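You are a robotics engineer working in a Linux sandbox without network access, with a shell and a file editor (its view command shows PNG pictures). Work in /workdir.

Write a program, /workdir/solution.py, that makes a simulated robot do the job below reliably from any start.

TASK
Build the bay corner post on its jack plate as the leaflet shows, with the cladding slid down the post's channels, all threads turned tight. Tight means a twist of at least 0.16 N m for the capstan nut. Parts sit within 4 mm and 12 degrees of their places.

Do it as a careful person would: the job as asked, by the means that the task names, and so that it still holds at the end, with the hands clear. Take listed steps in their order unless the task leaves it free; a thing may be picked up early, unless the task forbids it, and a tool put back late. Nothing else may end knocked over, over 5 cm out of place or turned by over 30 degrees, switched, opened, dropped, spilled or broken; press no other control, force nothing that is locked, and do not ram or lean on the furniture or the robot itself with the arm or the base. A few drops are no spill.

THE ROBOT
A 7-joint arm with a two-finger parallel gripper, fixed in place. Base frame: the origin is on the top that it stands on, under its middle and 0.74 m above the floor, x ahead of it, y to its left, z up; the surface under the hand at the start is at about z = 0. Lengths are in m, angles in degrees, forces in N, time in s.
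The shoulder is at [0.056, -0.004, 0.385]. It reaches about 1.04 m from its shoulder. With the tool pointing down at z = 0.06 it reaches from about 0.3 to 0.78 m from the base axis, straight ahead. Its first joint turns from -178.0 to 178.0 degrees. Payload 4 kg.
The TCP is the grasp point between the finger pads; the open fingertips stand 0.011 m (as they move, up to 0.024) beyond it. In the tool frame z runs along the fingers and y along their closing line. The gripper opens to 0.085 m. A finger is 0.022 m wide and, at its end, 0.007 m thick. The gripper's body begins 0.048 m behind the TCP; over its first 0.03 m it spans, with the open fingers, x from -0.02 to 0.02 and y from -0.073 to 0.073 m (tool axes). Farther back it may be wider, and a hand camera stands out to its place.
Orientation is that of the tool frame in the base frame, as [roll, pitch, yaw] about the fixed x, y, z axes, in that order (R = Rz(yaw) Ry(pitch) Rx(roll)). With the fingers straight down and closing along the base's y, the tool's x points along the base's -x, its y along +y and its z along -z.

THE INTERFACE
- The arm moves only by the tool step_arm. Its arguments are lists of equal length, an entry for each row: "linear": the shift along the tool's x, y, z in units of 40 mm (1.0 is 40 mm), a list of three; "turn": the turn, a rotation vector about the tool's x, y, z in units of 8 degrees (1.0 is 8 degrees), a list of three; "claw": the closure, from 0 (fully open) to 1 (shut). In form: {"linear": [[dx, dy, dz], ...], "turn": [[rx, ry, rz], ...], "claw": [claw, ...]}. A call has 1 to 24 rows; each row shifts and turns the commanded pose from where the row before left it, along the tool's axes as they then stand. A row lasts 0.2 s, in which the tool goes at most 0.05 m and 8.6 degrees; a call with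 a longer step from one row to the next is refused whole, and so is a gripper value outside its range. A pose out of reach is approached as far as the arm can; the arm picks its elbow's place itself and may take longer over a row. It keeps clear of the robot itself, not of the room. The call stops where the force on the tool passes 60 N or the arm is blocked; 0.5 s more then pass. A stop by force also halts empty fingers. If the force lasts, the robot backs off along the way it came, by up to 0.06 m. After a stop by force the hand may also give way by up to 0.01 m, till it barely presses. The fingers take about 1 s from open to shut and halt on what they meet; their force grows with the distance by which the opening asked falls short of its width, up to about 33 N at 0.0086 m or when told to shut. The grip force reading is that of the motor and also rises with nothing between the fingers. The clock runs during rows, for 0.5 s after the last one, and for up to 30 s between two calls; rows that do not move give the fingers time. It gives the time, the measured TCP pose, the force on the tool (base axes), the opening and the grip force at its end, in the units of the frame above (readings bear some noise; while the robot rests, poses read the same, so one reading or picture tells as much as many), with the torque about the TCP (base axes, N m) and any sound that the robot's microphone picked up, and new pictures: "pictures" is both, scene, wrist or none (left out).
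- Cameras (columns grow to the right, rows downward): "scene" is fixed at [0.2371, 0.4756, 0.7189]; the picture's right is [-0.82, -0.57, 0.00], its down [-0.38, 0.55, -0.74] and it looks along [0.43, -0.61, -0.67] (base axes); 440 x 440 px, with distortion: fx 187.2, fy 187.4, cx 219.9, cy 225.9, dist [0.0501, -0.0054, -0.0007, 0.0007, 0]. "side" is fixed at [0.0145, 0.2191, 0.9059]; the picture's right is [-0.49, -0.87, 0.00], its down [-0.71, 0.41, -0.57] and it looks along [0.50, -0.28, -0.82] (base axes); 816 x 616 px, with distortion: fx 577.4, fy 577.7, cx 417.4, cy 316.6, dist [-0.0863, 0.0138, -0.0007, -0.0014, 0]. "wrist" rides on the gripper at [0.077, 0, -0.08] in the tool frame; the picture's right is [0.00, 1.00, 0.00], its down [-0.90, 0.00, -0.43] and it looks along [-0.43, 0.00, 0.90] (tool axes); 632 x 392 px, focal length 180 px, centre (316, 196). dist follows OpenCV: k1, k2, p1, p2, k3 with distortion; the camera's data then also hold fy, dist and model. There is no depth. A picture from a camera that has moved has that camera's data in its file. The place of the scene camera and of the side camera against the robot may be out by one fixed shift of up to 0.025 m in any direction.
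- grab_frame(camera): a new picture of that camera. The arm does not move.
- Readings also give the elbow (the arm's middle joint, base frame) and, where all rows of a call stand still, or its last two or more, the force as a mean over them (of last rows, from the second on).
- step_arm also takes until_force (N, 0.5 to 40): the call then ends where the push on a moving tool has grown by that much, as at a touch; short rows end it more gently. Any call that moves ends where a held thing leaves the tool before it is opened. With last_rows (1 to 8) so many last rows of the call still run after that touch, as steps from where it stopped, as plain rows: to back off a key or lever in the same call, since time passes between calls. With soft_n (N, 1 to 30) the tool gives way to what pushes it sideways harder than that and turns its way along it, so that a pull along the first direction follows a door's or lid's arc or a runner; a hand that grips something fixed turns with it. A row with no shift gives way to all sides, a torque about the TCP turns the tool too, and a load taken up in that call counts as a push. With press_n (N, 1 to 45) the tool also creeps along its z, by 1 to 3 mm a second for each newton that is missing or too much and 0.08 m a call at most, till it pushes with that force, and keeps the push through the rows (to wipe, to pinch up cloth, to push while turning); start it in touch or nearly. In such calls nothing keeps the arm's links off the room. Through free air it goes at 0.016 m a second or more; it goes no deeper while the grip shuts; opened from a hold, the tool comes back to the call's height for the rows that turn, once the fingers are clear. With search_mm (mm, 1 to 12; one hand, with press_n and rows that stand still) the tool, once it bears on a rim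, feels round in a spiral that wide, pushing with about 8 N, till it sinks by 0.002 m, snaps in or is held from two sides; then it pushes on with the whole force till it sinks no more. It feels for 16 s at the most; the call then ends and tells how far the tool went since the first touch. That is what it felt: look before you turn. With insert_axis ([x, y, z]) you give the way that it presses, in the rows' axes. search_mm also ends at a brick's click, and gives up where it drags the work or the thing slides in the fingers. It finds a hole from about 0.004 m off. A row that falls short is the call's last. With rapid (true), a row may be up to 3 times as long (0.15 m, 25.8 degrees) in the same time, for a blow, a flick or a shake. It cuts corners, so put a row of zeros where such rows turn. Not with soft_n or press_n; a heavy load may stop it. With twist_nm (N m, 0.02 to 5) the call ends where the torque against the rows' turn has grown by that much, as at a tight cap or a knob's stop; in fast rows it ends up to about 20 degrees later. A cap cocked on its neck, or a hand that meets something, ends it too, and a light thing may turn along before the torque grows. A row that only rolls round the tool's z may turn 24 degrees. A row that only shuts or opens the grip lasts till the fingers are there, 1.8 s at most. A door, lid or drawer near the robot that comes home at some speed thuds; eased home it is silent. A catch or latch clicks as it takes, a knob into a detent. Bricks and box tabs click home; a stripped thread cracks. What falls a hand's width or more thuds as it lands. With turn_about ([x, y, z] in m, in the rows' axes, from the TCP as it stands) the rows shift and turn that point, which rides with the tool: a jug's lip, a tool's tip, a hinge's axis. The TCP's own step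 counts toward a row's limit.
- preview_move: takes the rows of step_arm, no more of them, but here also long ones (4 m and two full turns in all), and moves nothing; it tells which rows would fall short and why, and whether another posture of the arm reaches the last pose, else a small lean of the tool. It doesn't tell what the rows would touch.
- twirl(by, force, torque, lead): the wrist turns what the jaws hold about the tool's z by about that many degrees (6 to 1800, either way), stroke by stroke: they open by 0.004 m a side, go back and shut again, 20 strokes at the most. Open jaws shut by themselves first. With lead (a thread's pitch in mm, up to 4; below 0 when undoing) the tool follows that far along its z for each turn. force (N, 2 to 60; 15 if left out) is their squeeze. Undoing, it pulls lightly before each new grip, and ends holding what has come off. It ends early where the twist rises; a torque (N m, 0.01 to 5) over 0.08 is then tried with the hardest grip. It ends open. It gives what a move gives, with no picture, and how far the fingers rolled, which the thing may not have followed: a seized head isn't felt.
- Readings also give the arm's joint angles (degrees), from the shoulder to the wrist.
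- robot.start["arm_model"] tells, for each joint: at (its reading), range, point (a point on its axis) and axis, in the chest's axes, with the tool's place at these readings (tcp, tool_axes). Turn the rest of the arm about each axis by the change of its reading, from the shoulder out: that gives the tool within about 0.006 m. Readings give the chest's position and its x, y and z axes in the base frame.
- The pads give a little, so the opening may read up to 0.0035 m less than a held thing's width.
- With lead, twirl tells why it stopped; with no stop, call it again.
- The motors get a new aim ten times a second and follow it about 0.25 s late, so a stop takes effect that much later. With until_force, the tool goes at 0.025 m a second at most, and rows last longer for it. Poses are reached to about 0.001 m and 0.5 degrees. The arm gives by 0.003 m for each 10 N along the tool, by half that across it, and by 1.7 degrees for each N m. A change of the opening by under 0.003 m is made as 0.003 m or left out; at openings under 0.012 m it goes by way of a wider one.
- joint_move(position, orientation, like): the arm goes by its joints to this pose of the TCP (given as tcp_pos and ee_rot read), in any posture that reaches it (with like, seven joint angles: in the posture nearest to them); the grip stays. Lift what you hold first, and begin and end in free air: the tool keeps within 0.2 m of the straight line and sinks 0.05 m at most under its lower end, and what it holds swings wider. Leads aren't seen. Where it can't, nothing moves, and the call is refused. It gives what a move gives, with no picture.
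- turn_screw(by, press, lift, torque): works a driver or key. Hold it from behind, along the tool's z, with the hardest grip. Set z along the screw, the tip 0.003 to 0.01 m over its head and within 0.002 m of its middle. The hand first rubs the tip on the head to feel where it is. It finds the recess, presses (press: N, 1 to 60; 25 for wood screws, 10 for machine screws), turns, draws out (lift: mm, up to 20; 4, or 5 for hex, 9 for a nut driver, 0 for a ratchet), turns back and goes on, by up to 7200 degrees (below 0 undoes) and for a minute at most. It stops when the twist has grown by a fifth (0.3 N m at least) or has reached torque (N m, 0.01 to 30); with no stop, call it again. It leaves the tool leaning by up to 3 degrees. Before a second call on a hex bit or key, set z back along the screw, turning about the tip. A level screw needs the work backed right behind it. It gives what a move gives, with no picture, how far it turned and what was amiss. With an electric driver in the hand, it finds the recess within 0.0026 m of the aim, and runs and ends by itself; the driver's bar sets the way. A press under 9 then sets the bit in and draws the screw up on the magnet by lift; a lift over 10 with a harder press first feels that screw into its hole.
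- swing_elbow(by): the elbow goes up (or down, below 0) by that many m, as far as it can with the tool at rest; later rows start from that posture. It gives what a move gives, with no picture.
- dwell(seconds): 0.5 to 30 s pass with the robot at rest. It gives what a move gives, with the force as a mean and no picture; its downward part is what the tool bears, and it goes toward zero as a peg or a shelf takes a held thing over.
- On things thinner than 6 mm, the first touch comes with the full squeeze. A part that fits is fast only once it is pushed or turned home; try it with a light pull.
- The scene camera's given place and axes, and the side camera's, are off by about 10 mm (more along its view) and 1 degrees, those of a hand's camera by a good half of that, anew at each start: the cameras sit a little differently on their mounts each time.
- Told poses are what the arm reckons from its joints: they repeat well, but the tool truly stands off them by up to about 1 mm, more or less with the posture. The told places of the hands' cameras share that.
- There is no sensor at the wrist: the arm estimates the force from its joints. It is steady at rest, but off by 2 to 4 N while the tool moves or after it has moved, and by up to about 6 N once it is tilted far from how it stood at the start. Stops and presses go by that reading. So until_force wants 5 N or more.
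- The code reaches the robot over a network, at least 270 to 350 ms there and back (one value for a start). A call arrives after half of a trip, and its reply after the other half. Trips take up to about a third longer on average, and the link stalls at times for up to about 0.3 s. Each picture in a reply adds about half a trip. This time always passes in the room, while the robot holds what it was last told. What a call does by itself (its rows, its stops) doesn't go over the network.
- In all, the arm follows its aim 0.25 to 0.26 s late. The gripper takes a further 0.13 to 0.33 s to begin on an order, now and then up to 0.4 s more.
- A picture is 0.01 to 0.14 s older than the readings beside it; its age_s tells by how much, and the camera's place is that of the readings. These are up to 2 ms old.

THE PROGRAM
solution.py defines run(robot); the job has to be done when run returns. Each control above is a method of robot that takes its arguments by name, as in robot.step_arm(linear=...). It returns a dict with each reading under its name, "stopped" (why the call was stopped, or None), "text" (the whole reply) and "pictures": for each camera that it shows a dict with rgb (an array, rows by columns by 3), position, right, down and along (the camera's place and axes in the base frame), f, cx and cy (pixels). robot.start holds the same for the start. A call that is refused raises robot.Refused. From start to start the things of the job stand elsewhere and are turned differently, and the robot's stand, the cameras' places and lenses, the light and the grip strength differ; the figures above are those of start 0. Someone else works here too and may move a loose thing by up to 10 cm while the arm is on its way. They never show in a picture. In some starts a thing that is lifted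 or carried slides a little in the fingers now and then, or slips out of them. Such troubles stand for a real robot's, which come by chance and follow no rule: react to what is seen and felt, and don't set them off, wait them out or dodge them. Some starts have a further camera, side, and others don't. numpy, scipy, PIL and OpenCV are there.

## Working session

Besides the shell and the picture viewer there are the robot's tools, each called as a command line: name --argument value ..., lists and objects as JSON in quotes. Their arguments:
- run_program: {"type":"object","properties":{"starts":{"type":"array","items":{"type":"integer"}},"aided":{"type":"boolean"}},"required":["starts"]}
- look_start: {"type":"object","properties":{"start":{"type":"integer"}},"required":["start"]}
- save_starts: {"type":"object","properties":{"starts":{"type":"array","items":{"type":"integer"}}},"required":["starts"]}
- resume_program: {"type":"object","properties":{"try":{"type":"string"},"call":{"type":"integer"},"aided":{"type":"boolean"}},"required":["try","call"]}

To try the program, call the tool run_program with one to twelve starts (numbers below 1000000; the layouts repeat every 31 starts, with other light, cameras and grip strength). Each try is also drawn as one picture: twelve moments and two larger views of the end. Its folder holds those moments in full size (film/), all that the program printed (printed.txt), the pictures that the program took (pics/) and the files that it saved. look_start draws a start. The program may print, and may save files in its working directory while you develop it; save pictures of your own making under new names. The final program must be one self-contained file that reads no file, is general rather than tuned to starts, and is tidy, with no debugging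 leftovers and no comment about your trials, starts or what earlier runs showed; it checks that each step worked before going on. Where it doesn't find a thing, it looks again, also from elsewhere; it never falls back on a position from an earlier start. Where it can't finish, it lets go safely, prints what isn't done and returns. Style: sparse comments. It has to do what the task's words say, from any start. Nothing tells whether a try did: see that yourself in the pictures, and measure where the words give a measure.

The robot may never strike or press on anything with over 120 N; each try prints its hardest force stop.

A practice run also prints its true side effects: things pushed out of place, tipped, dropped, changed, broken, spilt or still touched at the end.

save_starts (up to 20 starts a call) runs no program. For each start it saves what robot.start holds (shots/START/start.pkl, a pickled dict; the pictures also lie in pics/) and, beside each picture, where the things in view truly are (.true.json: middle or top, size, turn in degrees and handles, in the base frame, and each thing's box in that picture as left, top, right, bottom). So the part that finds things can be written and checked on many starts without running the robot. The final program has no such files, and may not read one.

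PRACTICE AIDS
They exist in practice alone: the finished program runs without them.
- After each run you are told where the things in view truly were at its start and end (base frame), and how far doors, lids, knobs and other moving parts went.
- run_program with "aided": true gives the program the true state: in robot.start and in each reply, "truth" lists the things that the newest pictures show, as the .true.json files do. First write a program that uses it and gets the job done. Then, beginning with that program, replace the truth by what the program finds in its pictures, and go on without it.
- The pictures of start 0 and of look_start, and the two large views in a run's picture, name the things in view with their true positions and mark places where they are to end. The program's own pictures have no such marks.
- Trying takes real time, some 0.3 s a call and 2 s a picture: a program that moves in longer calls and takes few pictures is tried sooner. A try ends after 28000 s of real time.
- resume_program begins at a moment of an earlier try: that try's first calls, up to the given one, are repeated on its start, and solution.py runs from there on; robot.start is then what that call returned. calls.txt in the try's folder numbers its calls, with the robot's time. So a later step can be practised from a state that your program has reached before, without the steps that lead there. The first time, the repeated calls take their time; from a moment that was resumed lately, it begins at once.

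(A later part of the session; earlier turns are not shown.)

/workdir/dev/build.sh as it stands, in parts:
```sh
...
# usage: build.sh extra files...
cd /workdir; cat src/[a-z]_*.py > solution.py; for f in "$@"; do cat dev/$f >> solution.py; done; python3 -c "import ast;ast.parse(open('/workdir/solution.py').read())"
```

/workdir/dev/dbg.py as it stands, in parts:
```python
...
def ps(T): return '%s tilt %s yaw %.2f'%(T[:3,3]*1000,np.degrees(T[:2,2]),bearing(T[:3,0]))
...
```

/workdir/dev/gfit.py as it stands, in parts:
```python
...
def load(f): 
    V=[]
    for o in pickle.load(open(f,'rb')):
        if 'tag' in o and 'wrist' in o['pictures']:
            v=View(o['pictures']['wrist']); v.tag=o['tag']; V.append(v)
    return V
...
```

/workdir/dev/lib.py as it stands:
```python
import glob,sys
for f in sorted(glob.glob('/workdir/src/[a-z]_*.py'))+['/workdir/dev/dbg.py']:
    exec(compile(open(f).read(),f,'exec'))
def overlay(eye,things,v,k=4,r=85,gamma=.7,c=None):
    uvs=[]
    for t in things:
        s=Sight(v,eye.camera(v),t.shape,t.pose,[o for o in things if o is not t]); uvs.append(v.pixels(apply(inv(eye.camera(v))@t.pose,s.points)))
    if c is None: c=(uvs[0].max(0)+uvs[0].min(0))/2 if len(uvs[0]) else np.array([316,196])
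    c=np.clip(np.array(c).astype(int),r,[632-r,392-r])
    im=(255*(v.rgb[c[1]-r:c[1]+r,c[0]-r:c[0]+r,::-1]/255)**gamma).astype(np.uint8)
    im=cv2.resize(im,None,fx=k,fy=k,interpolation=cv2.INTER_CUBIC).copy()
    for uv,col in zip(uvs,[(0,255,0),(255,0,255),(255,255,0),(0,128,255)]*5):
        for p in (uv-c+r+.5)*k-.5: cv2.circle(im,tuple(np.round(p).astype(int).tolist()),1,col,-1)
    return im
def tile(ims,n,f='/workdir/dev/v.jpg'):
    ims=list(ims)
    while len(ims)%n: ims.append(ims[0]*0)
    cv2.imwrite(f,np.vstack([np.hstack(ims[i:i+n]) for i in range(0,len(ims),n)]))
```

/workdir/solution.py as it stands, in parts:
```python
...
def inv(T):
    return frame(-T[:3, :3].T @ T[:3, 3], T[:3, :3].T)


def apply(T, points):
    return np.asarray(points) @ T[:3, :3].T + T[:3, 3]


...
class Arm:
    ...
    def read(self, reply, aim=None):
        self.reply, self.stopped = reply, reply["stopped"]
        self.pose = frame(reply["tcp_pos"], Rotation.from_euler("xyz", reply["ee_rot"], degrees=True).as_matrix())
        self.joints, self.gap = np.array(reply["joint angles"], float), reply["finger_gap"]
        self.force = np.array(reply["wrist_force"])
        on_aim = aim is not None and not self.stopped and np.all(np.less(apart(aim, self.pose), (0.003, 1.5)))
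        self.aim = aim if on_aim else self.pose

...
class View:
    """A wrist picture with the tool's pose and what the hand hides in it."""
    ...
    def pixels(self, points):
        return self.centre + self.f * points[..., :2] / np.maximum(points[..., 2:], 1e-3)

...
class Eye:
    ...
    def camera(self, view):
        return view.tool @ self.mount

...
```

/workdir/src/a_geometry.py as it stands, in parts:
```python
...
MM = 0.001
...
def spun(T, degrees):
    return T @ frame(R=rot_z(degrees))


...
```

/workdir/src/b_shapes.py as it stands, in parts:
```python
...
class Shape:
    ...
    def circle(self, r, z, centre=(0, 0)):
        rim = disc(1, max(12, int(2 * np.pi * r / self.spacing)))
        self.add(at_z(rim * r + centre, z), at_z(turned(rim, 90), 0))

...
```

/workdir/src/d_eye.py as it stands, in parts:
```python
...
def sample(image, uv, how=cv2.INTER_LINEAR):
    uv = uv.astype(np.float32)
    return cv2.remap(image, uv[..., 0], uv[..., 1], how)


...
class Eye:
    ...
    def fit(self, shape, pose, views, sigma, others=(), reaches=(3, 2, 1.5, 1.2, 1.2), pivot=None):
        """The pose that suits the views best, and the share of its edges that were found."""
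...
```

run_program --starts '[24,25]' --aided true

```text
start 24: the program ran to its end; ended at 384 s after 122 calls; force stops 0; side effects: none; picture: runs/010_start24/film.png
truly, at the start (base frame, m): thrust washer middle [0.395, 0.086, 0.004], turned -138.0 degrees; post foot middle [0.194, 0.278, 0.015], turned -14.0 degrees; corner post middle [0.306, 0.44, 0.055], turned -13.0 degrees; frame adaptor middle [0.435, 0.383, 0.055], turned -71.0 degrees; frame adaptor middle [0.413, 0.002, 0.055], turned -163.0 degrees; corner cover middle [0.442, 0.531, 0.055], turned -114.0 degrees; post head middle [0.357, -0.174, 0.02], turned -157.0 degrees; capstan nut middle [0.288, 0.15, 0.009], turned -110.0 degrees; jack plate middle [0.31, 0.3, 0.03], turned -90.0 degrees
truly, at the end (base frame, m): thrust washer middle [0.31, 0.3, 0.036], turned 21.0 degrees; post foot middle [0.31, 0.299, 0.055], turned 90.0 degrees; corner post middle [0.266, 0.511, 0.028], turned 31.0 degrees; frame adaptor middle [0.435, 0.383, 0.055], turned -71.0 degrees; frame adaptor middle [0.413, 0.002, 0.055], turned -163.0 degrees; corner cover middle [0.442, 0.531, 0.055], turned -114.0 degrees; post head middle [0.357, -0.174, 0.02], turned -157.0 degrees; capstan nut middle [0.31, 0.3, 0.023], turned -90.0 degrees; jack plate middle [0.31, 0.3, 0.03], turned -91.0 degrees; leaflet middle [0.647, 0.363, 0.133], turned -84.0 degrees
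5.1 p [193.4 278.3  29.7] F [0.4, -0.4, 0.4] T [0.11, 0.02, 0.01] gap 0.0329 24.1 q3,7 -0.4 -75.3 ['mean force: [0.03, -0.38, 0.52]']
   grip foot [0.24 0.67 0.32] tilt [-0.88 -0.11] yaw -0.00 0.73 0.68
   base plate [ 0.19  0.87 -0.27] tilt [-0.  0.] yaw 0.21 0.82
   grip foot [-0.32  0.1  -0.21] tilt [-0.23 -0.11] yaw -0.03 0.75 0.66
   base plate [ 0.33  0.04 -0.11] tilt [-0.  0.] yaw 0.14 0.79
#105 down t 360.6 p [310.  299.1  69.5] F [-0.4, -2.2, 3.9] T [0.26, 0.12, 0.12] gap 0.0329 23.8 q3,7 -0.3 36.8 
   z [-0.48 -0.2  41.19] tilt [0.33 0.23] yaw 179.78
   grip foot [ 0.27 -0.22  0.5 ] tilt [0.82 0.2 ] yaw 0.12 0.75 0.69
placed foot [-0.58 -0.33 41.12] tilt [-0.17  0.64] yaw 179.59 0.75
   refine post [ 0.16 -0.75 -0.37] tilt [0.02 0.01] yaw -0.07 0.63 0.75
   refine post [ 0.01 -0.12  0.11] tilt [0.01 0.02] yaw -0.11 0.73 0.83
#118 closed t 377.6 p [306.2 439.6  99.8] F [0.1, 0.1, 0.7] T [-0.2, 0.11, 0.1] gap 0.054 23.5 q3,7 -0.9 15.9 ['mean force: [-0.07, 0.01, 0.38]']
the arm was stopped: stopped in row 5: the held thing left the tool; the commanded pose is now the measured one
[{'name': 'thrust washer', 'centre': [0.31, 0.3, 0.036], 'size': [0.036, 0.036, 0.008], 'yaw': 21.0, 'tilt': 0, 'foot_top_z': [0.032, 0.04]}, {'name': 'post foot', 'centre': [0.31, 0.299, 0.055], 'size': [0.08, 0.08, 0.03], 'yaw': 90.0, 'tilt': 0, 'foot_top_z': [0.04, 0.07]}, {'name': 'corner post', 'centre': [0.266, 0.511, 0.028], 'size': [0.054, 0.054, 0.11], 'yaw': 31.0, 'tilt': 90, 'foot_top_z': [-0.01, 0.066]}, {'name': 'frame adaptor', 'centre': [0.435, 0.383, 0.055], 'size': [0.022, 0.054, 0.11], 'yaw': -71.0, 'tilt': 0, 'foot_top_z': [0.0, 0.11]}, {'name': 'frame adaptor', 'centre': [0.413, 0.002, 0.055], 'size': [0.022, 0.054, 0.11], 'yaw': -163.0, 'tilt': 0, 'foot_top_z': [0.0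, 0.11]}, {'name': 'corner cover', 'centre': [0.442, 0.531, 0.055], 'size': [0.065, 0.065, 0.11], 'yaw': -114.0, 'tilt': 0, 'foot_top_z': [0.0, 0.11]}, {'name': 'post head', 'centre': [0.357, -0.174, 0.02], 'size': [0.08, 0.08, 0.04], 'yaw': -157.0, 'tilt': 0, 'foot_top_z': [0.0, 0.04]}, {'name': 'capstan nut', 'centre': [0.31, 0.3, 0.023], 'size': [0.044, 0.044, 0.018], 'yaw': -90.0, 'tilt': 0, 'foot_top_z': [0.014, 0.032]}, {'name': 'jack plate', 'centre': [0.31, 0.3, 0.03], 'size': [0.1, 0.1, 0.059], 'yaw': -91.0, 'tilt': 0, 'foot_top_z': [0.0, 0.059]}, {'name': 'leaflet', 'centre': [0.647, 0.363, 0.133], 'size': [0.42, 0.193, 0.265], 'yaw': -84.0, 'tilt': 0, 'foot_top_z': [0.0, 0.265]}]

start 25: the program crashed; ended at 500 s after 187 calls; force stops 0; side effects: bay adaptor0 is still touched; picture: runs/010_start25/film.png
truly, at the start (base frame, m): thrust washer middle [0.661, -0.017, 0.004], turned 140.0 degrees; post foot middle [0.635, 0.198, 0.015], turned -9.0 degrees; corner post middle [0.751, 0.236, 0.055], turned 72.0 degrees; frame adaptor middle [0.339, -0.086, 0.055], turned 63.0 degrees; frame adaptor middle [0.578, -0.069, 0.055], turned 134.0 degrees; corner cover middle [0.678, 0.076, 0.055], turned 117.0 degrees; post head middle [0.285, -0.163, 0.02], turned 97.0 degrees; capstan nut middle [0.512, -0.232, 0.009], turned 17.0 degrees; jack plate middle [0.502, 0.064, 0.03], turned -135.0 degrees
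truly, at the end (base frame, m): thrust washer middle [0.502, 0.064, 0.036], turned 113.0 degrees; post foot middle [0.502, 0.063, 0.055], turned -45.0 degrees; corner post middle [0.503, 0.063, 0.101], turned 135.0 degrees; frame adaptor middle [0.481, 0.041, 0.211], turned -135.0 degrees; frame adaptor middle [0.578, -0.069, 0.055], turned 134.0 degrees; corner cover middle [0.503, 0.071, 0.101], turned 44.0 degrees; post head middle [0.285, -0.163, 0.02], turned 97.0 degrees; capstan nut middle [0.502, 0.064, 0.023], turned -135.0 degrees; jack plate middle [0.502, 0.064, 0.03], turned -136.0 degrees; leaflet middle [0.833, -0.116, 0.133], turned -134.0 degrees
[ 0.15 -0.04] yaw -90.54 0.70
   refine cover [ 0.21 -1.17 -0.64] tilt [0.   0.02] yaw 0.00 0.70 0.73
   refine cover [ 0.11  0.4  -0.23] tilt [0.01 0.03] yaw 0.09 0.69 0.72
#149 closed t 438.2 p [659.1  66.2 100.6] F [-0.9, 0.4, 0.8] T [0.03, -0.04, -0.15] gap 0.0643 22.4 q3,7 0.2 21.2 ['mean force: [-0.9, 0.27, 0.6]']
   grip cover [0.3  0.36 0.88] tilt [-0.23 -0.05] yaw 0.18 0.69 0.75
   base post [-0.39  0.29 -0.16] tilt [0.01 0.  ] yaw 0.16 0.80
   grip cover [-0.26  0.26 -0.71] tilt [ 0.06 -0.05] yaw -0.00 0.69 0.76
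   base post [ 0.   -0.07 -0.04] tilt [0.02 0.  ] yaw 0.05 0.77
#157 down t 455.7 p [488.4  86.7 146.5] F [-3.0, 2.4, 4.2] T [-0.45, -0.09, -0.11] gap 0.0643 23.1 q3,7 1.2 -55.6 
   z [-2.25  0.66 46.43] tilt [0.08 0.08] yaw 179.42
   grip cover [-0.2  -0.74 -0.06] tilt [0.23 0.37] yaw -0.09 0.66 0.64
placed cover [-2.23  1.9  45.98] tilt [ 0.06 -0.29] yaw 179.05 0.69
   refine adaptor [-0.61 -0.47 -0.13] tilt [-0.01 -0.01] yaw -0.01 0.79 0.88
   refine adaptor [ 0.25 -0.03 -0.24] tilt [ 0.01 -0.  ] yaw -0.10 0.79 0.84
#174 closed t 477.9 p [343.  -79.6 103.4] F [-1.2, 1.0, -0.5] T [-0.22, -0.17, 0.0] gap 0.054 22.2 q3,7 1.1 -96.0 ['mean force: [-1.28, 1.03, -0.43]']
   grip adaptor [-0.37 -0.21 -0.05] tilt [ 0.12 -0.03] yaw 0.04 0.72 0.81
   base post [ 0.14 -0.43  0.05] tilt [ 0. -0.] yaw -0.42 0.82
   grip adaptor [ 0.17 -0.02  0.03] tilt [-0.04 -0.07] yaw -0.01 0.69 0.79
   base post [0.1  0.01 0.06] tilt [-0. -0.] yaw 0.31 0.79
#186 down t 498.9 p [475.4  35.2 258.5] F [-0.9, 1.1, -1.4] T [-0.23, -0.01, -0.03] gap 0.054 22.5 q3,7 -1.3 39.7 ["stopped in row 3: the force on the tool changed by as much as was asked; the commanded pose now lies on the row's line, as far along as the tool got"]
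   z [ -1.55   0.83 155.86] tilt [0.   0.21] yaw -0.42
   grip adaptor [-0.01  0.21 -0.14] tilt [-0.02 -0.06] yaw 0.05 0.71 0.78
stuck
Traceback (most recent call last):
  File "solution.py", line 945, in run
    try: go(robot)
         ~~^^^^^^^
  File "solution.py", line 966, in go
    if t.kind==k: m.install(t)
                  ~~~~~~~~~^^^
  File "solution.py", line 895, in install
    self.insert(part, seat)
    ~~~~~~~~~~~^^^^^^^^^^^^
  File "solution.py", line 873, in insert
    raise Trouble("stuck")
<run_path>.Trouble: stuck
```

```bash
cd /workdir/runs; for d in 010* 011*; do echo == $d; cut -c1-260 $d/printed.txt | grep -v twirl; done
```

```text
== 010_start24
True [ 7.21  0.19 -7.4  -0.27  0.   -0.18  1.2  -0.54 -0.02] (np.float64(-0.56787358917643), np.float64(0.7959510345775502))
   refine nut [-0.46 -0.62 -0.05] tilt [ 0. -0.] yaw 0.00 0.77 0.49
   refine nut [0.38 0.75 0.12] tilt [-0. -0.] yaw -0.00 0.67 0.75
#23 closed t 58.1 p [287.9 150.4  25.1] F [0.8, 0.4, -0.6] T [-0.03, 0.15, 0.14] gap 0.0424 23.8 q3,7 -0.2 -7.3 ['mean force: [0.58, 0.07, -0.43]']
the arm was stopped: stopped in row 4: the held thing left the tool; the commanded pose is now the measured one
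[{'name': 'thrust washer', 'centre': [0.395, 0.086, 0.004], 'size': [0.036, 0.036, 0.008], 'yaw': -138.0, 'tilt': 0, 'foot_top_z': [0.0, 0.008]}, {'name': 'post foot', 'centre': [0.194, 0.278, 0.015], 'size': [0.08, 0.08, 0.03], 'yaw': -14.0, 'tilt': 0, 'foot_
found [283. 151.   0.] tilt [0. 0.] yaw -110.00
   refine nut [-0.03 -0.84 -0.06] tilt [-0. -0.] yaw 0.00 0.79 0.52
   refine nut [0.58 0.8  0.19] tilt [-0. -0.] yaw -0.00 0.70 0.75
#37 closed t 77.1 p [282.8 150.6  25. ] F [0.3, -0.2, 0.7] T [0.02, 0.12, 0.06] gap 0.0424 24.0 q3,7 -0.2 -8.0 ['mean force: [-0.05, -0.3, 0.51]']
   grip nut [ 0.66 -0.59 -0.24] tilt [0.07 0.18] yaw -0.00 0.65 0.74
   base plate [ 0.08 -0.35 -0.67] tilt [-0.   -0.01] yaw -0.06 0.89
   grip nut [-0.59  0.17 -0.17] tilt [ 0.1  -0.03] yaw 0.00 0.66 0.75
   base plate [ 0.09 -0.23 -0.47] tilt [-0.   -0.01] yaw 0.03 0.90
#47 down t 90.7 p [309.7 299.3  51.1] F [-0.6, 0.7, -0.7] T [-0.09, -0.11, 0.21] gap 0.0424 23.4 q3,7 -0.2 -5.6 ["stopped in row 8: the force on the tool changed by as much as was asked; the commanded pose now lies on the row's line, as far along as the tool g
   z [-0.49  0.5  26.95] tilt [0.17 0.03] yaw 0.16
   grip nut [-0.15  0.64  0.4 ] tilt [-0.56 -0.22] yaw -0.00 0.71 0.75
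placed nut [-0.06  1.13 15.37] tilt [-0.05 -0.15] yaw -0.00 0.73
   refine washer [2.03 0.08 0.07] tilt [ 0. -0.] yaw -0.00 0.71 0.68
   refine washer [-0.53 -0.29 -0.05] tilt [-0.  0.] yaw 0.00 0.64 0.60
#70 closed t 302.8 p [393.9  85.3  25.2] F [0.4, -0.1, -0.4] T [0.03, 0.18, -0.01] gap 0.0343 23.6 q3,7 0.7 -131.3 ['mean force: [0.58, -0.18, -0.78]']
   grip washer [-1.05 -0.45 -0.44] tilt [-0.06 -0.13] yaw 0.00 0.65 0.61
   base plate [-0.08  0.25 -0.32] tilt [-0. -0.] yaw -0.20 0.83
   grip washer [-0.09  0.4  -0.1 ] tilt [ 0.05 -0.05] yaw -0.00 0.68 0.62
   base plate [ 0.05 -0.34  0.02] tilt [-0. -0.] yaw -0.08 0.83
#82 down t 323.9 p [309.8 299.6  56.8] F [-1.5, -0.4, -0.3] T [0.08, -0.21, 0.17] gap 0.0336 24.0 q3,7 -0.4 -6.2 ["stopped in row 7: the force on the tool changed by as much as was asked; the commanded pose now lies on the row's line, as far along as the tool 
   z [-0.41  0.34 32.52] tilt [ 0.09 -0.11] yaw 120.13
   grip washer [ 0.27 -0.13  0.31] tilt [ 0.41 -0.29] yaw 0.00 0.56 0.62
placed washer [-0.13  0.51 32.29] tilt [0.21 0.26] yaw 120.13 0.59
   refine foot [-0.49 -0.59 -0.29] tilt [-0.01  0.02] yaw -0.42 0.77 0.70
   refine foot [-0.14  0.47 -0.24] tilt [ 0.01 -0.01] yaw 0.16 0.78 0.82
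#97 closed t 345.1 p [193.4 278.3  29.7] F [0.4, -0.4, 0.4] T [0.11, 0.02, 0.01] gap 0.0329 24.1 q3,7 -0.4 -75.3 ['mean force: [0.03, -0.38, 0.52]']
   grip foot [0.24 0.67 0.32] tilt [-0.88 -0.11] yaw -0.00 0.73 0.68
   base plate [ 0.19  0.87 -0.27] tilt [-0.  0.] yaw 0.21 0.82
   grip foot [-0.32  0.1  -0.21] tilt [-0.23 -0.11] yaw -0.03 0.75 0.66
   base plate [ 0.33  0.04 -0.11] tilt [-0.  0.] yaw 0.14 0.79
#105 down t 360.6 p [310.  299.1  69.5] F [-0.4, -2.2, 3.9] T [0.26, 0.12, 0.12] gap 0.0329 23.8 q3,7 -0.3 36.8 
   z [-0.48 -0.2  41.19] tilt [0.33 0.23] yaw 179.78
   grip foot [ 0.27 -0.22  0.5 ] tilt [0.82 0.2 ] yaw 0.12 0.75 0.69
placed foot [-0.58 -0.33 41.12] tilt [-0.17  0.64] yaw 179.59 0.75
   refine post [ 0.16 -0.75 -0.37] tilt [0.02 0.01] yaw -0.07 0.63 0.75
   refine post [ 0.01 -0.12  0.11] tilt [0.01 0.02] yaw -0.11 0.73 0.83
#118 closed t 377.6 p [306.2 439.6  99.8] F [0.1, 0.1, 0.7] T [-0.2, 0.11, 0.1] gap 0.054 23.5 q3,7 -0.9 15.9 ['mean force: [-0.07, 0.01, 0.38]']
the arm was stopped: stopped in row 5: the held thing left the tool; the commanded pose is now the measured one
[{'name': 'thrust washer', 'centre': [0.31, 0.3, 0.036], 'size': [0.036, 0.036, 0.008], 'yaw': 21.0, 'tilt': 0, 'foot_top_z': [0.032, 0.04]}, {'name': 'post foot', 'centre': [0.31, 0.299, 0.055], 'size': [0.08, 0.08, 0.03], 'yaw': 90.0, 'tilt': 0, 'foot_top_z'
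== 010_start25
True [-3.73 -2.37  1.31 -0.02 -0.25 -0.59 -0.15  0.08  0.09] (np.float64(-0.5146561064559728), np.float64(0.7854652244329685))
   refine nut [-0.57 -0.63 -0.  ] tilt [ 0. -0.] yaw 0.00 0.71 0.52
   refine nut [0.59 0.3  0.22] tilt [-0. -0.] yaw -0.00 0.69 0.62
#23 closed t 69.5 p [ 511.9 -231.7   26.5] F [0.0, 0.7, 0.7] T [-0.26, -0.01, 0.0] gap 0.0439 22.8 q3,7 6.6 -156.0 ['mean force: [-0.17, 0.58, 0.4]']
   grip nut [ 0.49 -0.38  0.21] tilt [-0.16  0.18] yaw -0.00 0.66 0.68
   base plate [ 0.59 -0.47 -0.77] tilt [-0.01 -0.01] yaw -0.08 0.88
   grip nut [-0.43  0.32 -0.59] tilt [0.13 0.07] yaw 0.00 0.67 0.69
   base plate [ 0.03 -0.03 -0.47] tilt [-0.   -0.01] yaw 0.03 0.91
#36 down t 93.4 p [502.6  64.2  52.3] F [-0.8, 0.3, -2.6] T [-0.23, -0.08, 0.04] gap 0.0439 22.6 q3,7 -0.5 5.9 ["stopped in row 8: the force on the tool changed by as much as was asked; the commanded pose now lies on the row's line, as far along as the tool go
   z [-0.94  0.01 26.87] tilt [-0.02  0.26] yaw -0.14
   grip nut [-0.21  0.33  0.37] tilt [ 0.38 -0.1 ] yaw 0.00 0.75 0.65
placed nut [-0.72  0.74 14.56] tilt [ 0.06 -0.07] yaw 0.00 0.71
   refine washer [ 0.14 -0.63  0.11] tilt [-0. -0.] yaw -0.00 0.68 0.63
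   refine washer [-0.07  0.56  0.08] tilt [0. 0.] yaw -0.00 0.66 0.52
#61 closed t 318.2 p [661.3 -16.5  25.5] F [-2.2, 1.6, -0.2] T [-0.38, -0.27, 0.01] gap 0.0343 22.5 q3,7 -1.2 36.0 ['mean force: [-1.95, 1.53, -0.03]']
   grip washer [ 1.03  0.56 -0.8 ] tilt [0.23 0.67] yaw -0.00 0.71 0.59
   base plate [-0.23 -0.19 -0.11] tilt [-0. -0.] yaw -0.18 0.83
   grip washer [-0.25  0.32 -0.1 ] tilt [-0.05 -0.53] yaw 0.00 0.72 0.62
   base plate [0.28 0.02 0.04] tilt [-0. -0.] yaw 0.03 0.82
#73 down t 334.5 p [503.4  63.3  57.1] F [-1.1, -1.0, 3.2] T [-0.14, -0.11, -0.04] gap 0.0331 22.7 q3,7 0.1 -7.0 
   z [-0.31  0.74 32.19] tilt [ 0.32 -0.2 ] yaw -119.89
   grip washer [-0.04 -0.16  0.35] tilt [-0.23 -0.33] yaw -0.00 0.54 0.49
placed washer [-0.07 -0.31 30.74] tilt [ 0.37 -0.06] yaw -119.89 0.62
   refine foot [-0.58  0.53 -0.05] tilt [ 0.01 -0.01] yaw 0.10 0.75 0.68
   refine foot [ 0.03  0.06 -0.27] tilt [-0.   -0.01] yaw -0.01 0.72 0.63
#90 closed t 357.4 p [634.9 198.5  30.8] F [-0.3, 0.7, 0.7] T [-0.31, 0.28, -0.01] gap 0.0329 22.7 q3,7 0.0 62.1 ['mean force: [-0.31, 0.69, 0.16]']
   grip foot [-0.07 -0.31  0.12] tilt [ 0.04 -0.49] yaw 0.13 0.74 0.68
   base plate [ 0.12  0.77 -0.18] tilt [-0.01  0.  ] yaw 0.14 0.71
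   grip foot [-0.03  0.21 -0.31] tilt [-0.02  0.82] yaw -0.17 0.71 0.68
   base plate [0.45 0.15 0.27] tilt [-0.01 -0.  ] yaw 0.12 0.75
#105 down t 375.9 p [502.2  63.1  70.8] F [-3.3, -0.9, 3.3] T [-0.13, -0.36, 0.01] gap 0.0329 22.8 q3,7 -0.1 37.4 
   z [-0.65 -0.01 40.71] tilt [-0.18  0.05] yaw 89.81
   grip foot [0.26 0.11 0.14] tilt [-0.03 -0.12] yaw 0.02 0.74 0.69
placed foot [-0.4   0.38 39.95] tilt [-0.5 -0.4] yaw 89.81 0.75
   refine post [ 1.08 -0.26 -0.38] tilt [ 0.01 -0.  ] yaw -0.39 0.61 0.71
   refine post [-0.06  0.13 -0.11] tilt [0.01 0.04] yaw -0.07 0.66 0.74
#123 closed t 400.8 p [751.4 237.  100.1] F [0.2, -0.6, 2.8] T [-0.13, 0.13, 0.0] gap 0.054 22.8 q3,7 1.1 -42.6 ['mean force: [0.08, -0.29, 1.35]']
   grip post [-0.1  -0.17  0.21] tilt [0.07 0.11] yaw 0.23 0.69 0.73
   base foot [ 0.05  1.22 -0.1 ] tilt [-0.  0.] yaw 0.12 0.82
   grip post [0.41 0.12 0.04] tilt [ 0.03 -0.09] yaw -0.11 0.66 0.73
   base foot [-0.07 -0.26 -0.07] tilt [0. 0.] yaw -0.27 0.87
#136 down t 420.8 p [503.1  63.4 145.8] F [-3.0, 1.3, 5.4] T [-0.26, 0.03, -0.17] gap 0.054 22.6 q3,7 -3.9 50.9 
   z [-1.34  0.47 46.69] tilt [-0.02  0.  ] yaw -90.37
   grip post [-0.41  0.22  0.01] tilt [ 0.01 -0.  ] yaw -0.04 0.70 0.74
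placed post [-1.66  0.77 46.46] tilt [ 0.15 -0.04] yaw -90.54 0.70
   refine cover [ 0.21 -1.17 -0.64] tilt [0.   0.02] yaw 0.00 0.70 0.73
   refine cover [ 0.11  0.4  -0.23] tilt [0.01 0.03] yaw 0.09 0.69 0.72
#149 closed t 438.2 p [659.1  66.2 100.6] F [-0.9, 0.4, 0.8] T [0.03, -0.04, -0.15] gap 0.0643 22.4 q3,7 0.2 21.2 ['mean force: [-0.9, 0.27, 0.6]']
   grip cover [0.3  0.36 0.88] tilt [-0.23 -0.05] yaw 0.18 0.69 0.75
   base post [-0.39  0.29 -0.16] tilt [0.01 0.  ] yaw 0.16 0.80
   grip cover [-0.26  0.26 -0.71] tilt [ 0.06 -0.05] yaw -0.00 0.69 0.76
   base post [ 0.   -0.07 -0.04] tilt [0.02 0.  ] yaw 0.05 0.77
#157 down t 455.7 p [488.4  86.7 146.5] F [-3.0, 2.4, 4.2] T [-0.45, -0.09, -0.11] gap 0.0643 23.1 q3,7 1.2 -55.6 
   z [-2.25  0.66 46.43] tilt [0.08 0.08] yaw 179.42
   grip cover [-0.2  -0.74 -0.06] tilt [0.23 0.37] yaw -0.09 0.66 0.64
placed cover [-2.23  1.9  45.98] tilt [ 0.06 -0.29] yaw 179.05 0.69
   refine adaptor [-0.61 -0.47 -0.13] tilt [-0.01 -0.01] yaw -0.01 0.79 0.88
   refine adaptor [ 0.25 -0.03 -0.24] tilt [ 0.01 -0.  ] yaw -0.10 0.79 0.84
#174 closed t 477.9 p [343.  -79.6 103.4] F [-1.2, 1.0, -0.5] T [-0.22, -0.17, 0.0] gap 0.054 22.2 q3,7 1.1 -96.0 ['mean force: [-1.28, 1.03, -0.43]']
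   grip adaptor [-0.37 -0.21 -0.05] tilt [ 0.12 -0.03] yaw 0.04 0.72 0.81
   base post [ 0.14 -0.43  0.05] tilt [ 0. -0.] yaw -0.42 0.82
   grip adaptor [ 0.17 -0.02  0.03] tilt [-0.04 -0.07] yaw -0.01 0.69 0.79
   base post [0.1  0.01 0.06] tilt [-0. -0.] yaw 0.31 0.79
#186 down t 498.9 p [475.4  35.2 258.5] F [-0.9, 1.1, -1.4] T [-0.23, -0.01, -0.03] gap 0.054 22.5 q3,7 -1.3 39.7 ["stopped in row 3: the force on the tool changed by as much as was asked; the commanded pose now lies on the row's line, as far along as the tool
   z [ -1.55   0.83 155.86] tilt [0.   0.21] yaw -0.42
   grip adaptor [-0.01  0.21 -0.14] tilt [-0.02 -0.06] yaw 0.05 0.71 0.78
stuck
Traceback (most recent call last):
  File "solution.py", line 945, in run
    try: go(robot)
         ~~^^^^^^^
  File "solution.py", line 966, in go
    if t.kind==k: m.install(t)
                  ~~~~~~~~~^^^
  File "solution.py", line 895, in install
    self.insert(part, seat)
    ~~~~~~~~~~~^^^^^^^^^^^^
  File "solution.py", line 873, in insert
    raise Trouble("stuck")
<run_path>.Trouble: stuck
== 011*cut: '011*/printed.txt': No such file or directory
```

```bash
cd /workdir/dev; cat > t9.py <<'E'
from lib import *
L=pickle.load(open('runs/010_start25/log.pkl','rb'))
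P=[(i,o) for i,(k,kw,o) in enumerate(L) if k=='grab_frame']
ims=[]
for i,o in P[-3:]+P[-9:-6]:
    im=o['pictures']['wrist']['rgb'][110:330,206:426,::-1]
    ims.append(cv2.resize(im,None,fx=3,fy=3,interpolation=cv2.INTER_CUBIC))
tile(ims,3)
print([t for t in P[-1][1]['truth']])
E
python3 t9.py
```

```text
[{'name': 'thrust washer', 'centre': [0.502, 0.064, 0.036], 'size': [0.036, 0.036, 0.008], 'yaw': 113.0, 'tilt': 0, 'foot_top_z': [0.032, 0.04]}, {'name': 'post foot', 'centre': [0.502, 0.063, 0.055], 'size': [0.08, 0.08, 0.03], 'yaw': -45.0, 'tilt': 0, 'foot_top_z': [0.04, 0.07]}, {'name': 'corner post', 'centre': [0.503, 0.063, 0.101], 'size': [0.054, 0.054, 0.11], 'yaw': 135.0, 'tilt': 0, 'foot_top_z': [0.046, 0.156]}, {'name': 'frame adaptor', 'centre': [0.481, 0.041, 0.21], 'size': [0.022, 0.054, 0.11], 'yaw': -135.0, 'tilt': 0, 'foot_top_z': [0.155, 0.265]}, {'name': 'frame adaptor', 'centre': [0.578, -0.069, 0.055], 'size': [0.022, 0.054, 0.11], 'yaw': 134.0, 'tilt': 0, 'foot_top_z': [0.0, 0.11]}, {'name': 'corner cover', 'centre': [0.503, 0.071, 0.101], 'size': [0.065, 0.065, 0.11], 'yaw': 44.0, 'tilt': 0, 'foot_top_z': [0.046, 0.156]}, {'name': 'post head', 'centre': [0.285, -0.163, 0.02], 'size': [0.08, 0.08, 0.04], 'yaw': 97.0, 'tilt': 0, 'foot_top_z': [0.0, 0.04]}, {'name': 'capstan nut', 'centre': [0.502, 0.064, 0.023], 'size': [0.044, 0.044, 0.018], 'yaw': -135.0, 'tilt': 0, 'foot_top_z': [0.014, 0.032]}, {'name': 'jack plate', 'centre': [0.502, 0.064, 0.03], 'size': [0.1, 0.1, 0.059], 'yaw': -136.0, 'tilt': 0, 'foot_top_z': [0.0, 0.059]}, {'name': 'leaflet', 'centre': [0.833, -0.116, 0.133], 'size': [0.42, 0.193, 0.265], 'yaw': -134.0, 'tilt': 0, 'foot_top_z': [0.0, 0.265]}]
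```

View /workdir/dev/v.jpg

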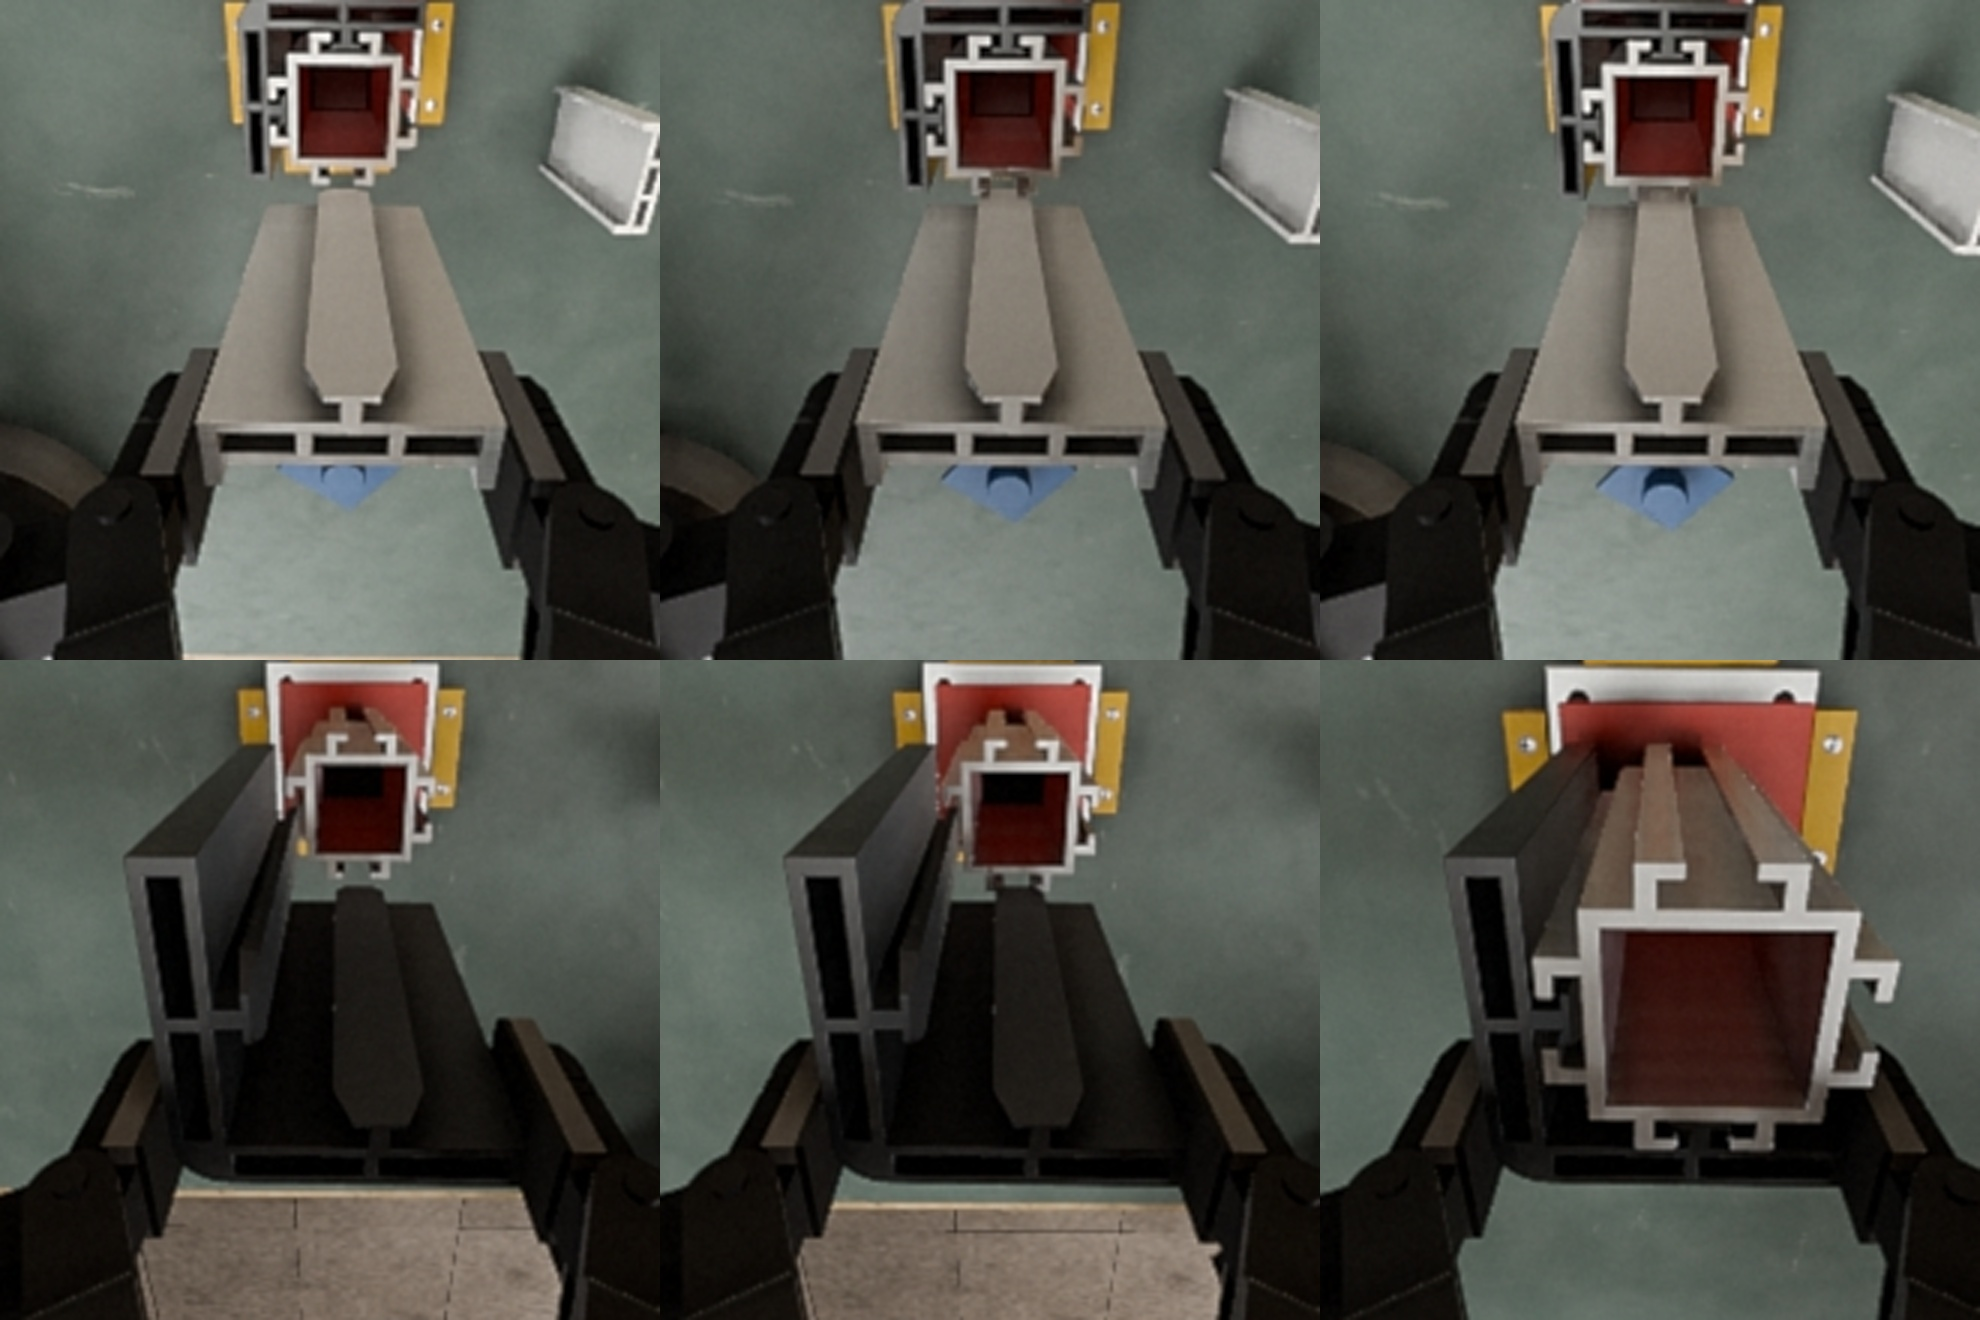

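```bash
cd /workdir/dev; cat > replay.py <<'E'
import pickle,sys,io,contextlib,os
class Halt(BaseException): pass
class Replay:
    class Refused(Exception): pass
    def __init__(s,log,stop): s.log=log; s.start=log[0][2]; s.i=0; s.stop=stop
    def __getattr__(s,k):
        def f(**kw):
            s.i+=1
            if s.i>s.stop or s.i>=len(s.log): raise Halt
            name,_,o=s.log[s.i]
            if name!=k: print('DIVERGED at',s.i,name,k,file=sys.stderr); raise Halt
            if isinstance(o,str): raise s.Refused(o)
            return o
        return f
def replay(run,stop=10**9,src=None,quiet=True):
    "runs the try's own program against its log; gives the namespace, the job and the log"
    d='/workdir/runs/'+run
    log=pickle.load(open(d+'/log.pkl','rb'))
    ns={}; exec(compile(open(src or d+'/solution.py').read(),'sol','exec'),ns)
    ns['Spy'].save=lambda s:None
    jobs=[]; init=ns['Job'].__init__
    def hook(s,*a): jobs.append(s); init(s,*a)
    ns['Job'].__init__=hook
    with contextlib.redirect_stdout(io.StringIO() if quiet else sys.stdout):
        try: ns['run'](Replay(log,stop))
        except Halt: pass
        except Exception as e:
            import traceback; traceback.print_exc()
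    return ns,jobs[0],log
E
cat > t10.py <<'E'
from lib import *
from replay import replay
ns,j,L=replay('010_start25')
v=View(L[-1][2]['pictures']['wrist'],.054)
T={t.kind:t for t in j.things}
th=[j.held,T['post'],T['cover']]
c=v.pixels(apply(inv(j.eye.camera(v))@T['post'].pose,[0,0,.11]))+[0,10]
a=overlay(j.eye,th,v,k=10,r=45,c=c,gamma=1); b=overlay(j.eye,[],v,k=10,r=45,c=c,gamma=1)
tile([a,b],2)
E
python3 t10.py
```

```text
Traceback (most recent call last):
  File "/workdir/dev/replay.py", line 25, in replay
    try: ns['run'](Replay(log,stop))
         ~~~~~~~~~^^^^^^^^^^^^^^^^^^
  File "sol", line 945, in run
  File "sol", line 966, in go
  File "sol", line 895, in install
  File "sol", line 873, in insert
Trouble: stuck
```

View /workdir/dev/v.jpg

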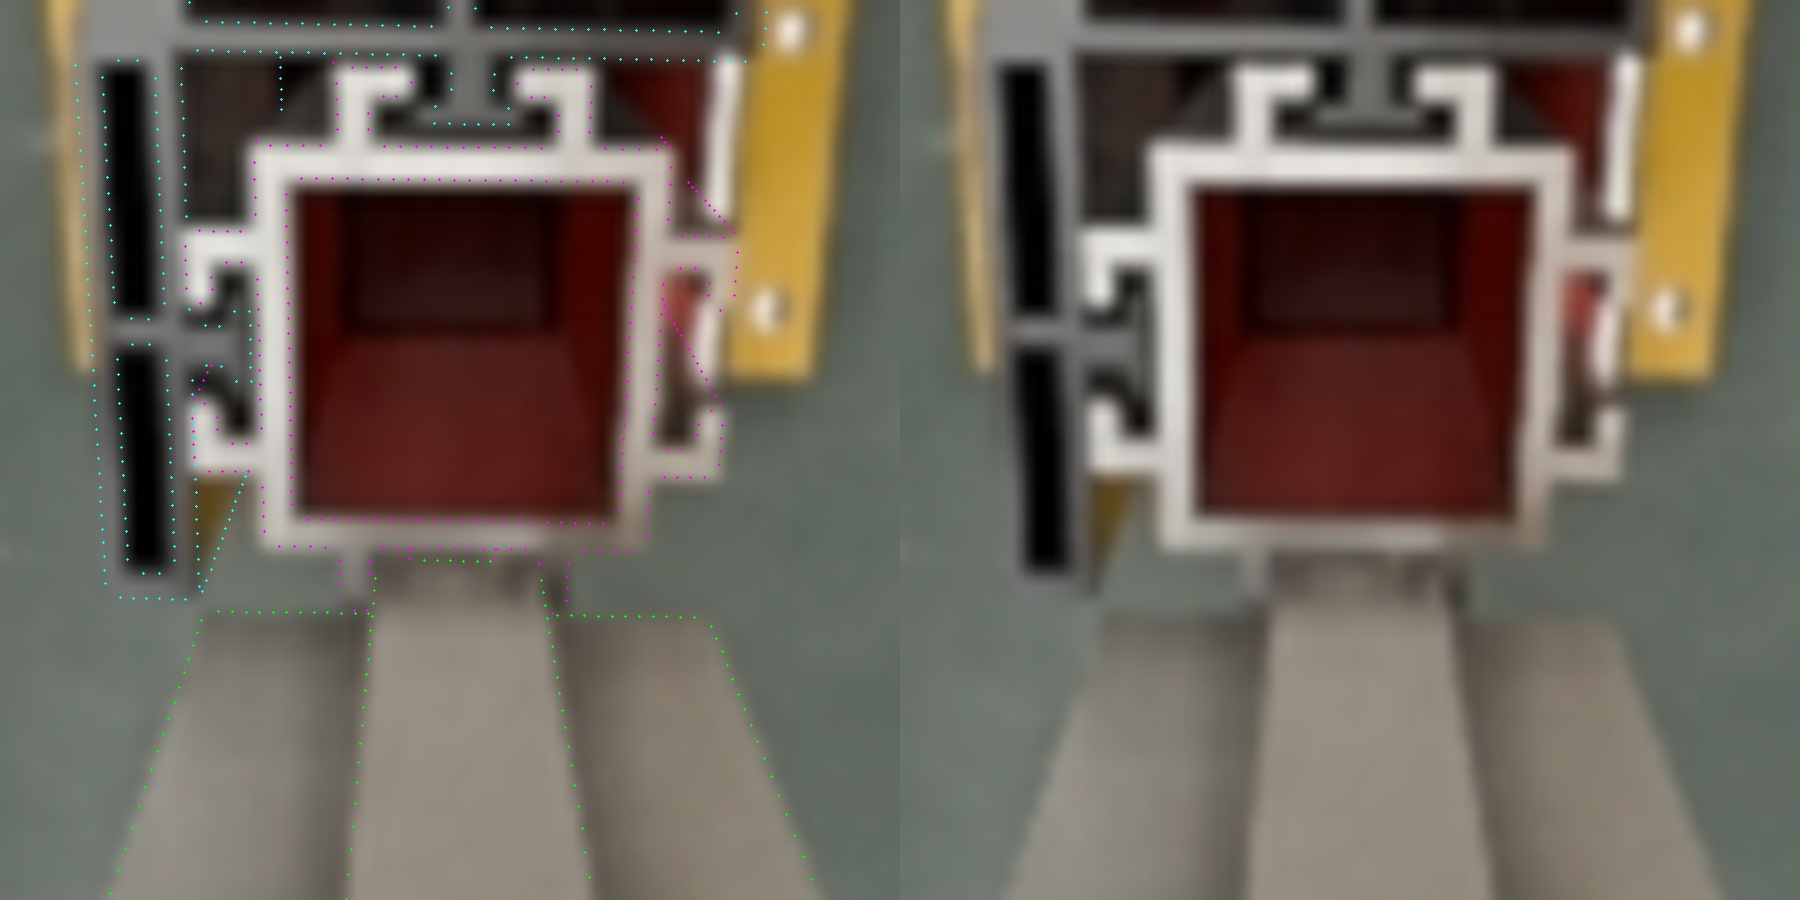

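```bash
cd /workdir/dev; cat > t10.py <<'E'
from lib import *
from replay import replay
ns,j,L=replay('010_start25')
def rectify(v,pose,z,x0,x1,y0,y1,k=25,gamma=.8):
    X,Y=np.meshgrid(np.arange(x0,x1,1/k),np.arange(y0,y1,1/k),indexing='ij')
    uv=v.pixels(apply(inv(j.eye.camera(v))@pose,np.stack([X,Y,X*0+z],-1)*MM))
    im=sample(v.raw,uv,cv2.INTER_CUBIC).clip(0,255); im=(255*(im/im.max())**gamma).astype(np.uint8)[...,::-1].copy()
    for x in range(x0,x1):
        for y in range(y0,y1):
            cv2.circle(im,((y-y0)*k,(x-x0)*k),2 if x%5==0 and y%5==0 else 1,(0,0,255) if x%5==0 and y%5==0 else (0,255,0),-1)
    return im
def V(o,g):
    v=View(o['pictures']['wrist'],g); v.raw=o['pictures']['wrist']['rgb'].astype(np.float32); return v
v=V(L[-1][2],.054)
a=rectify(v,j.held.pose,110,15,45,-15,15)
b=rectify(v,j.held.pose,0,15,45,-15,15)
ns,j,L=replay('010_start25',158); v=V(L[158][2],.064)
post=[t for t in j.things if t.kind=='post'][0]
p,q=j.eye.fit(post.shape,post.pose,[v],[2,2,2,.3,.3,2],[]); print(q,ps(p),ps(post.pose))
c=[rectify(v,spun(p,a),110,10,40,-15,15,gamma=.6) for a in (0,90,180,270)]
tile([a,b]+c,3)
E
python3 t10.py 2>/dev/null
```

```text
0.8329656525734243 [503.19  63.37  45.83] tilt [-0.09  0.28] yaw 134.52 [503.3   63.24  45.04] tilt [-0.17 -0.02] yaw 134.81
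```

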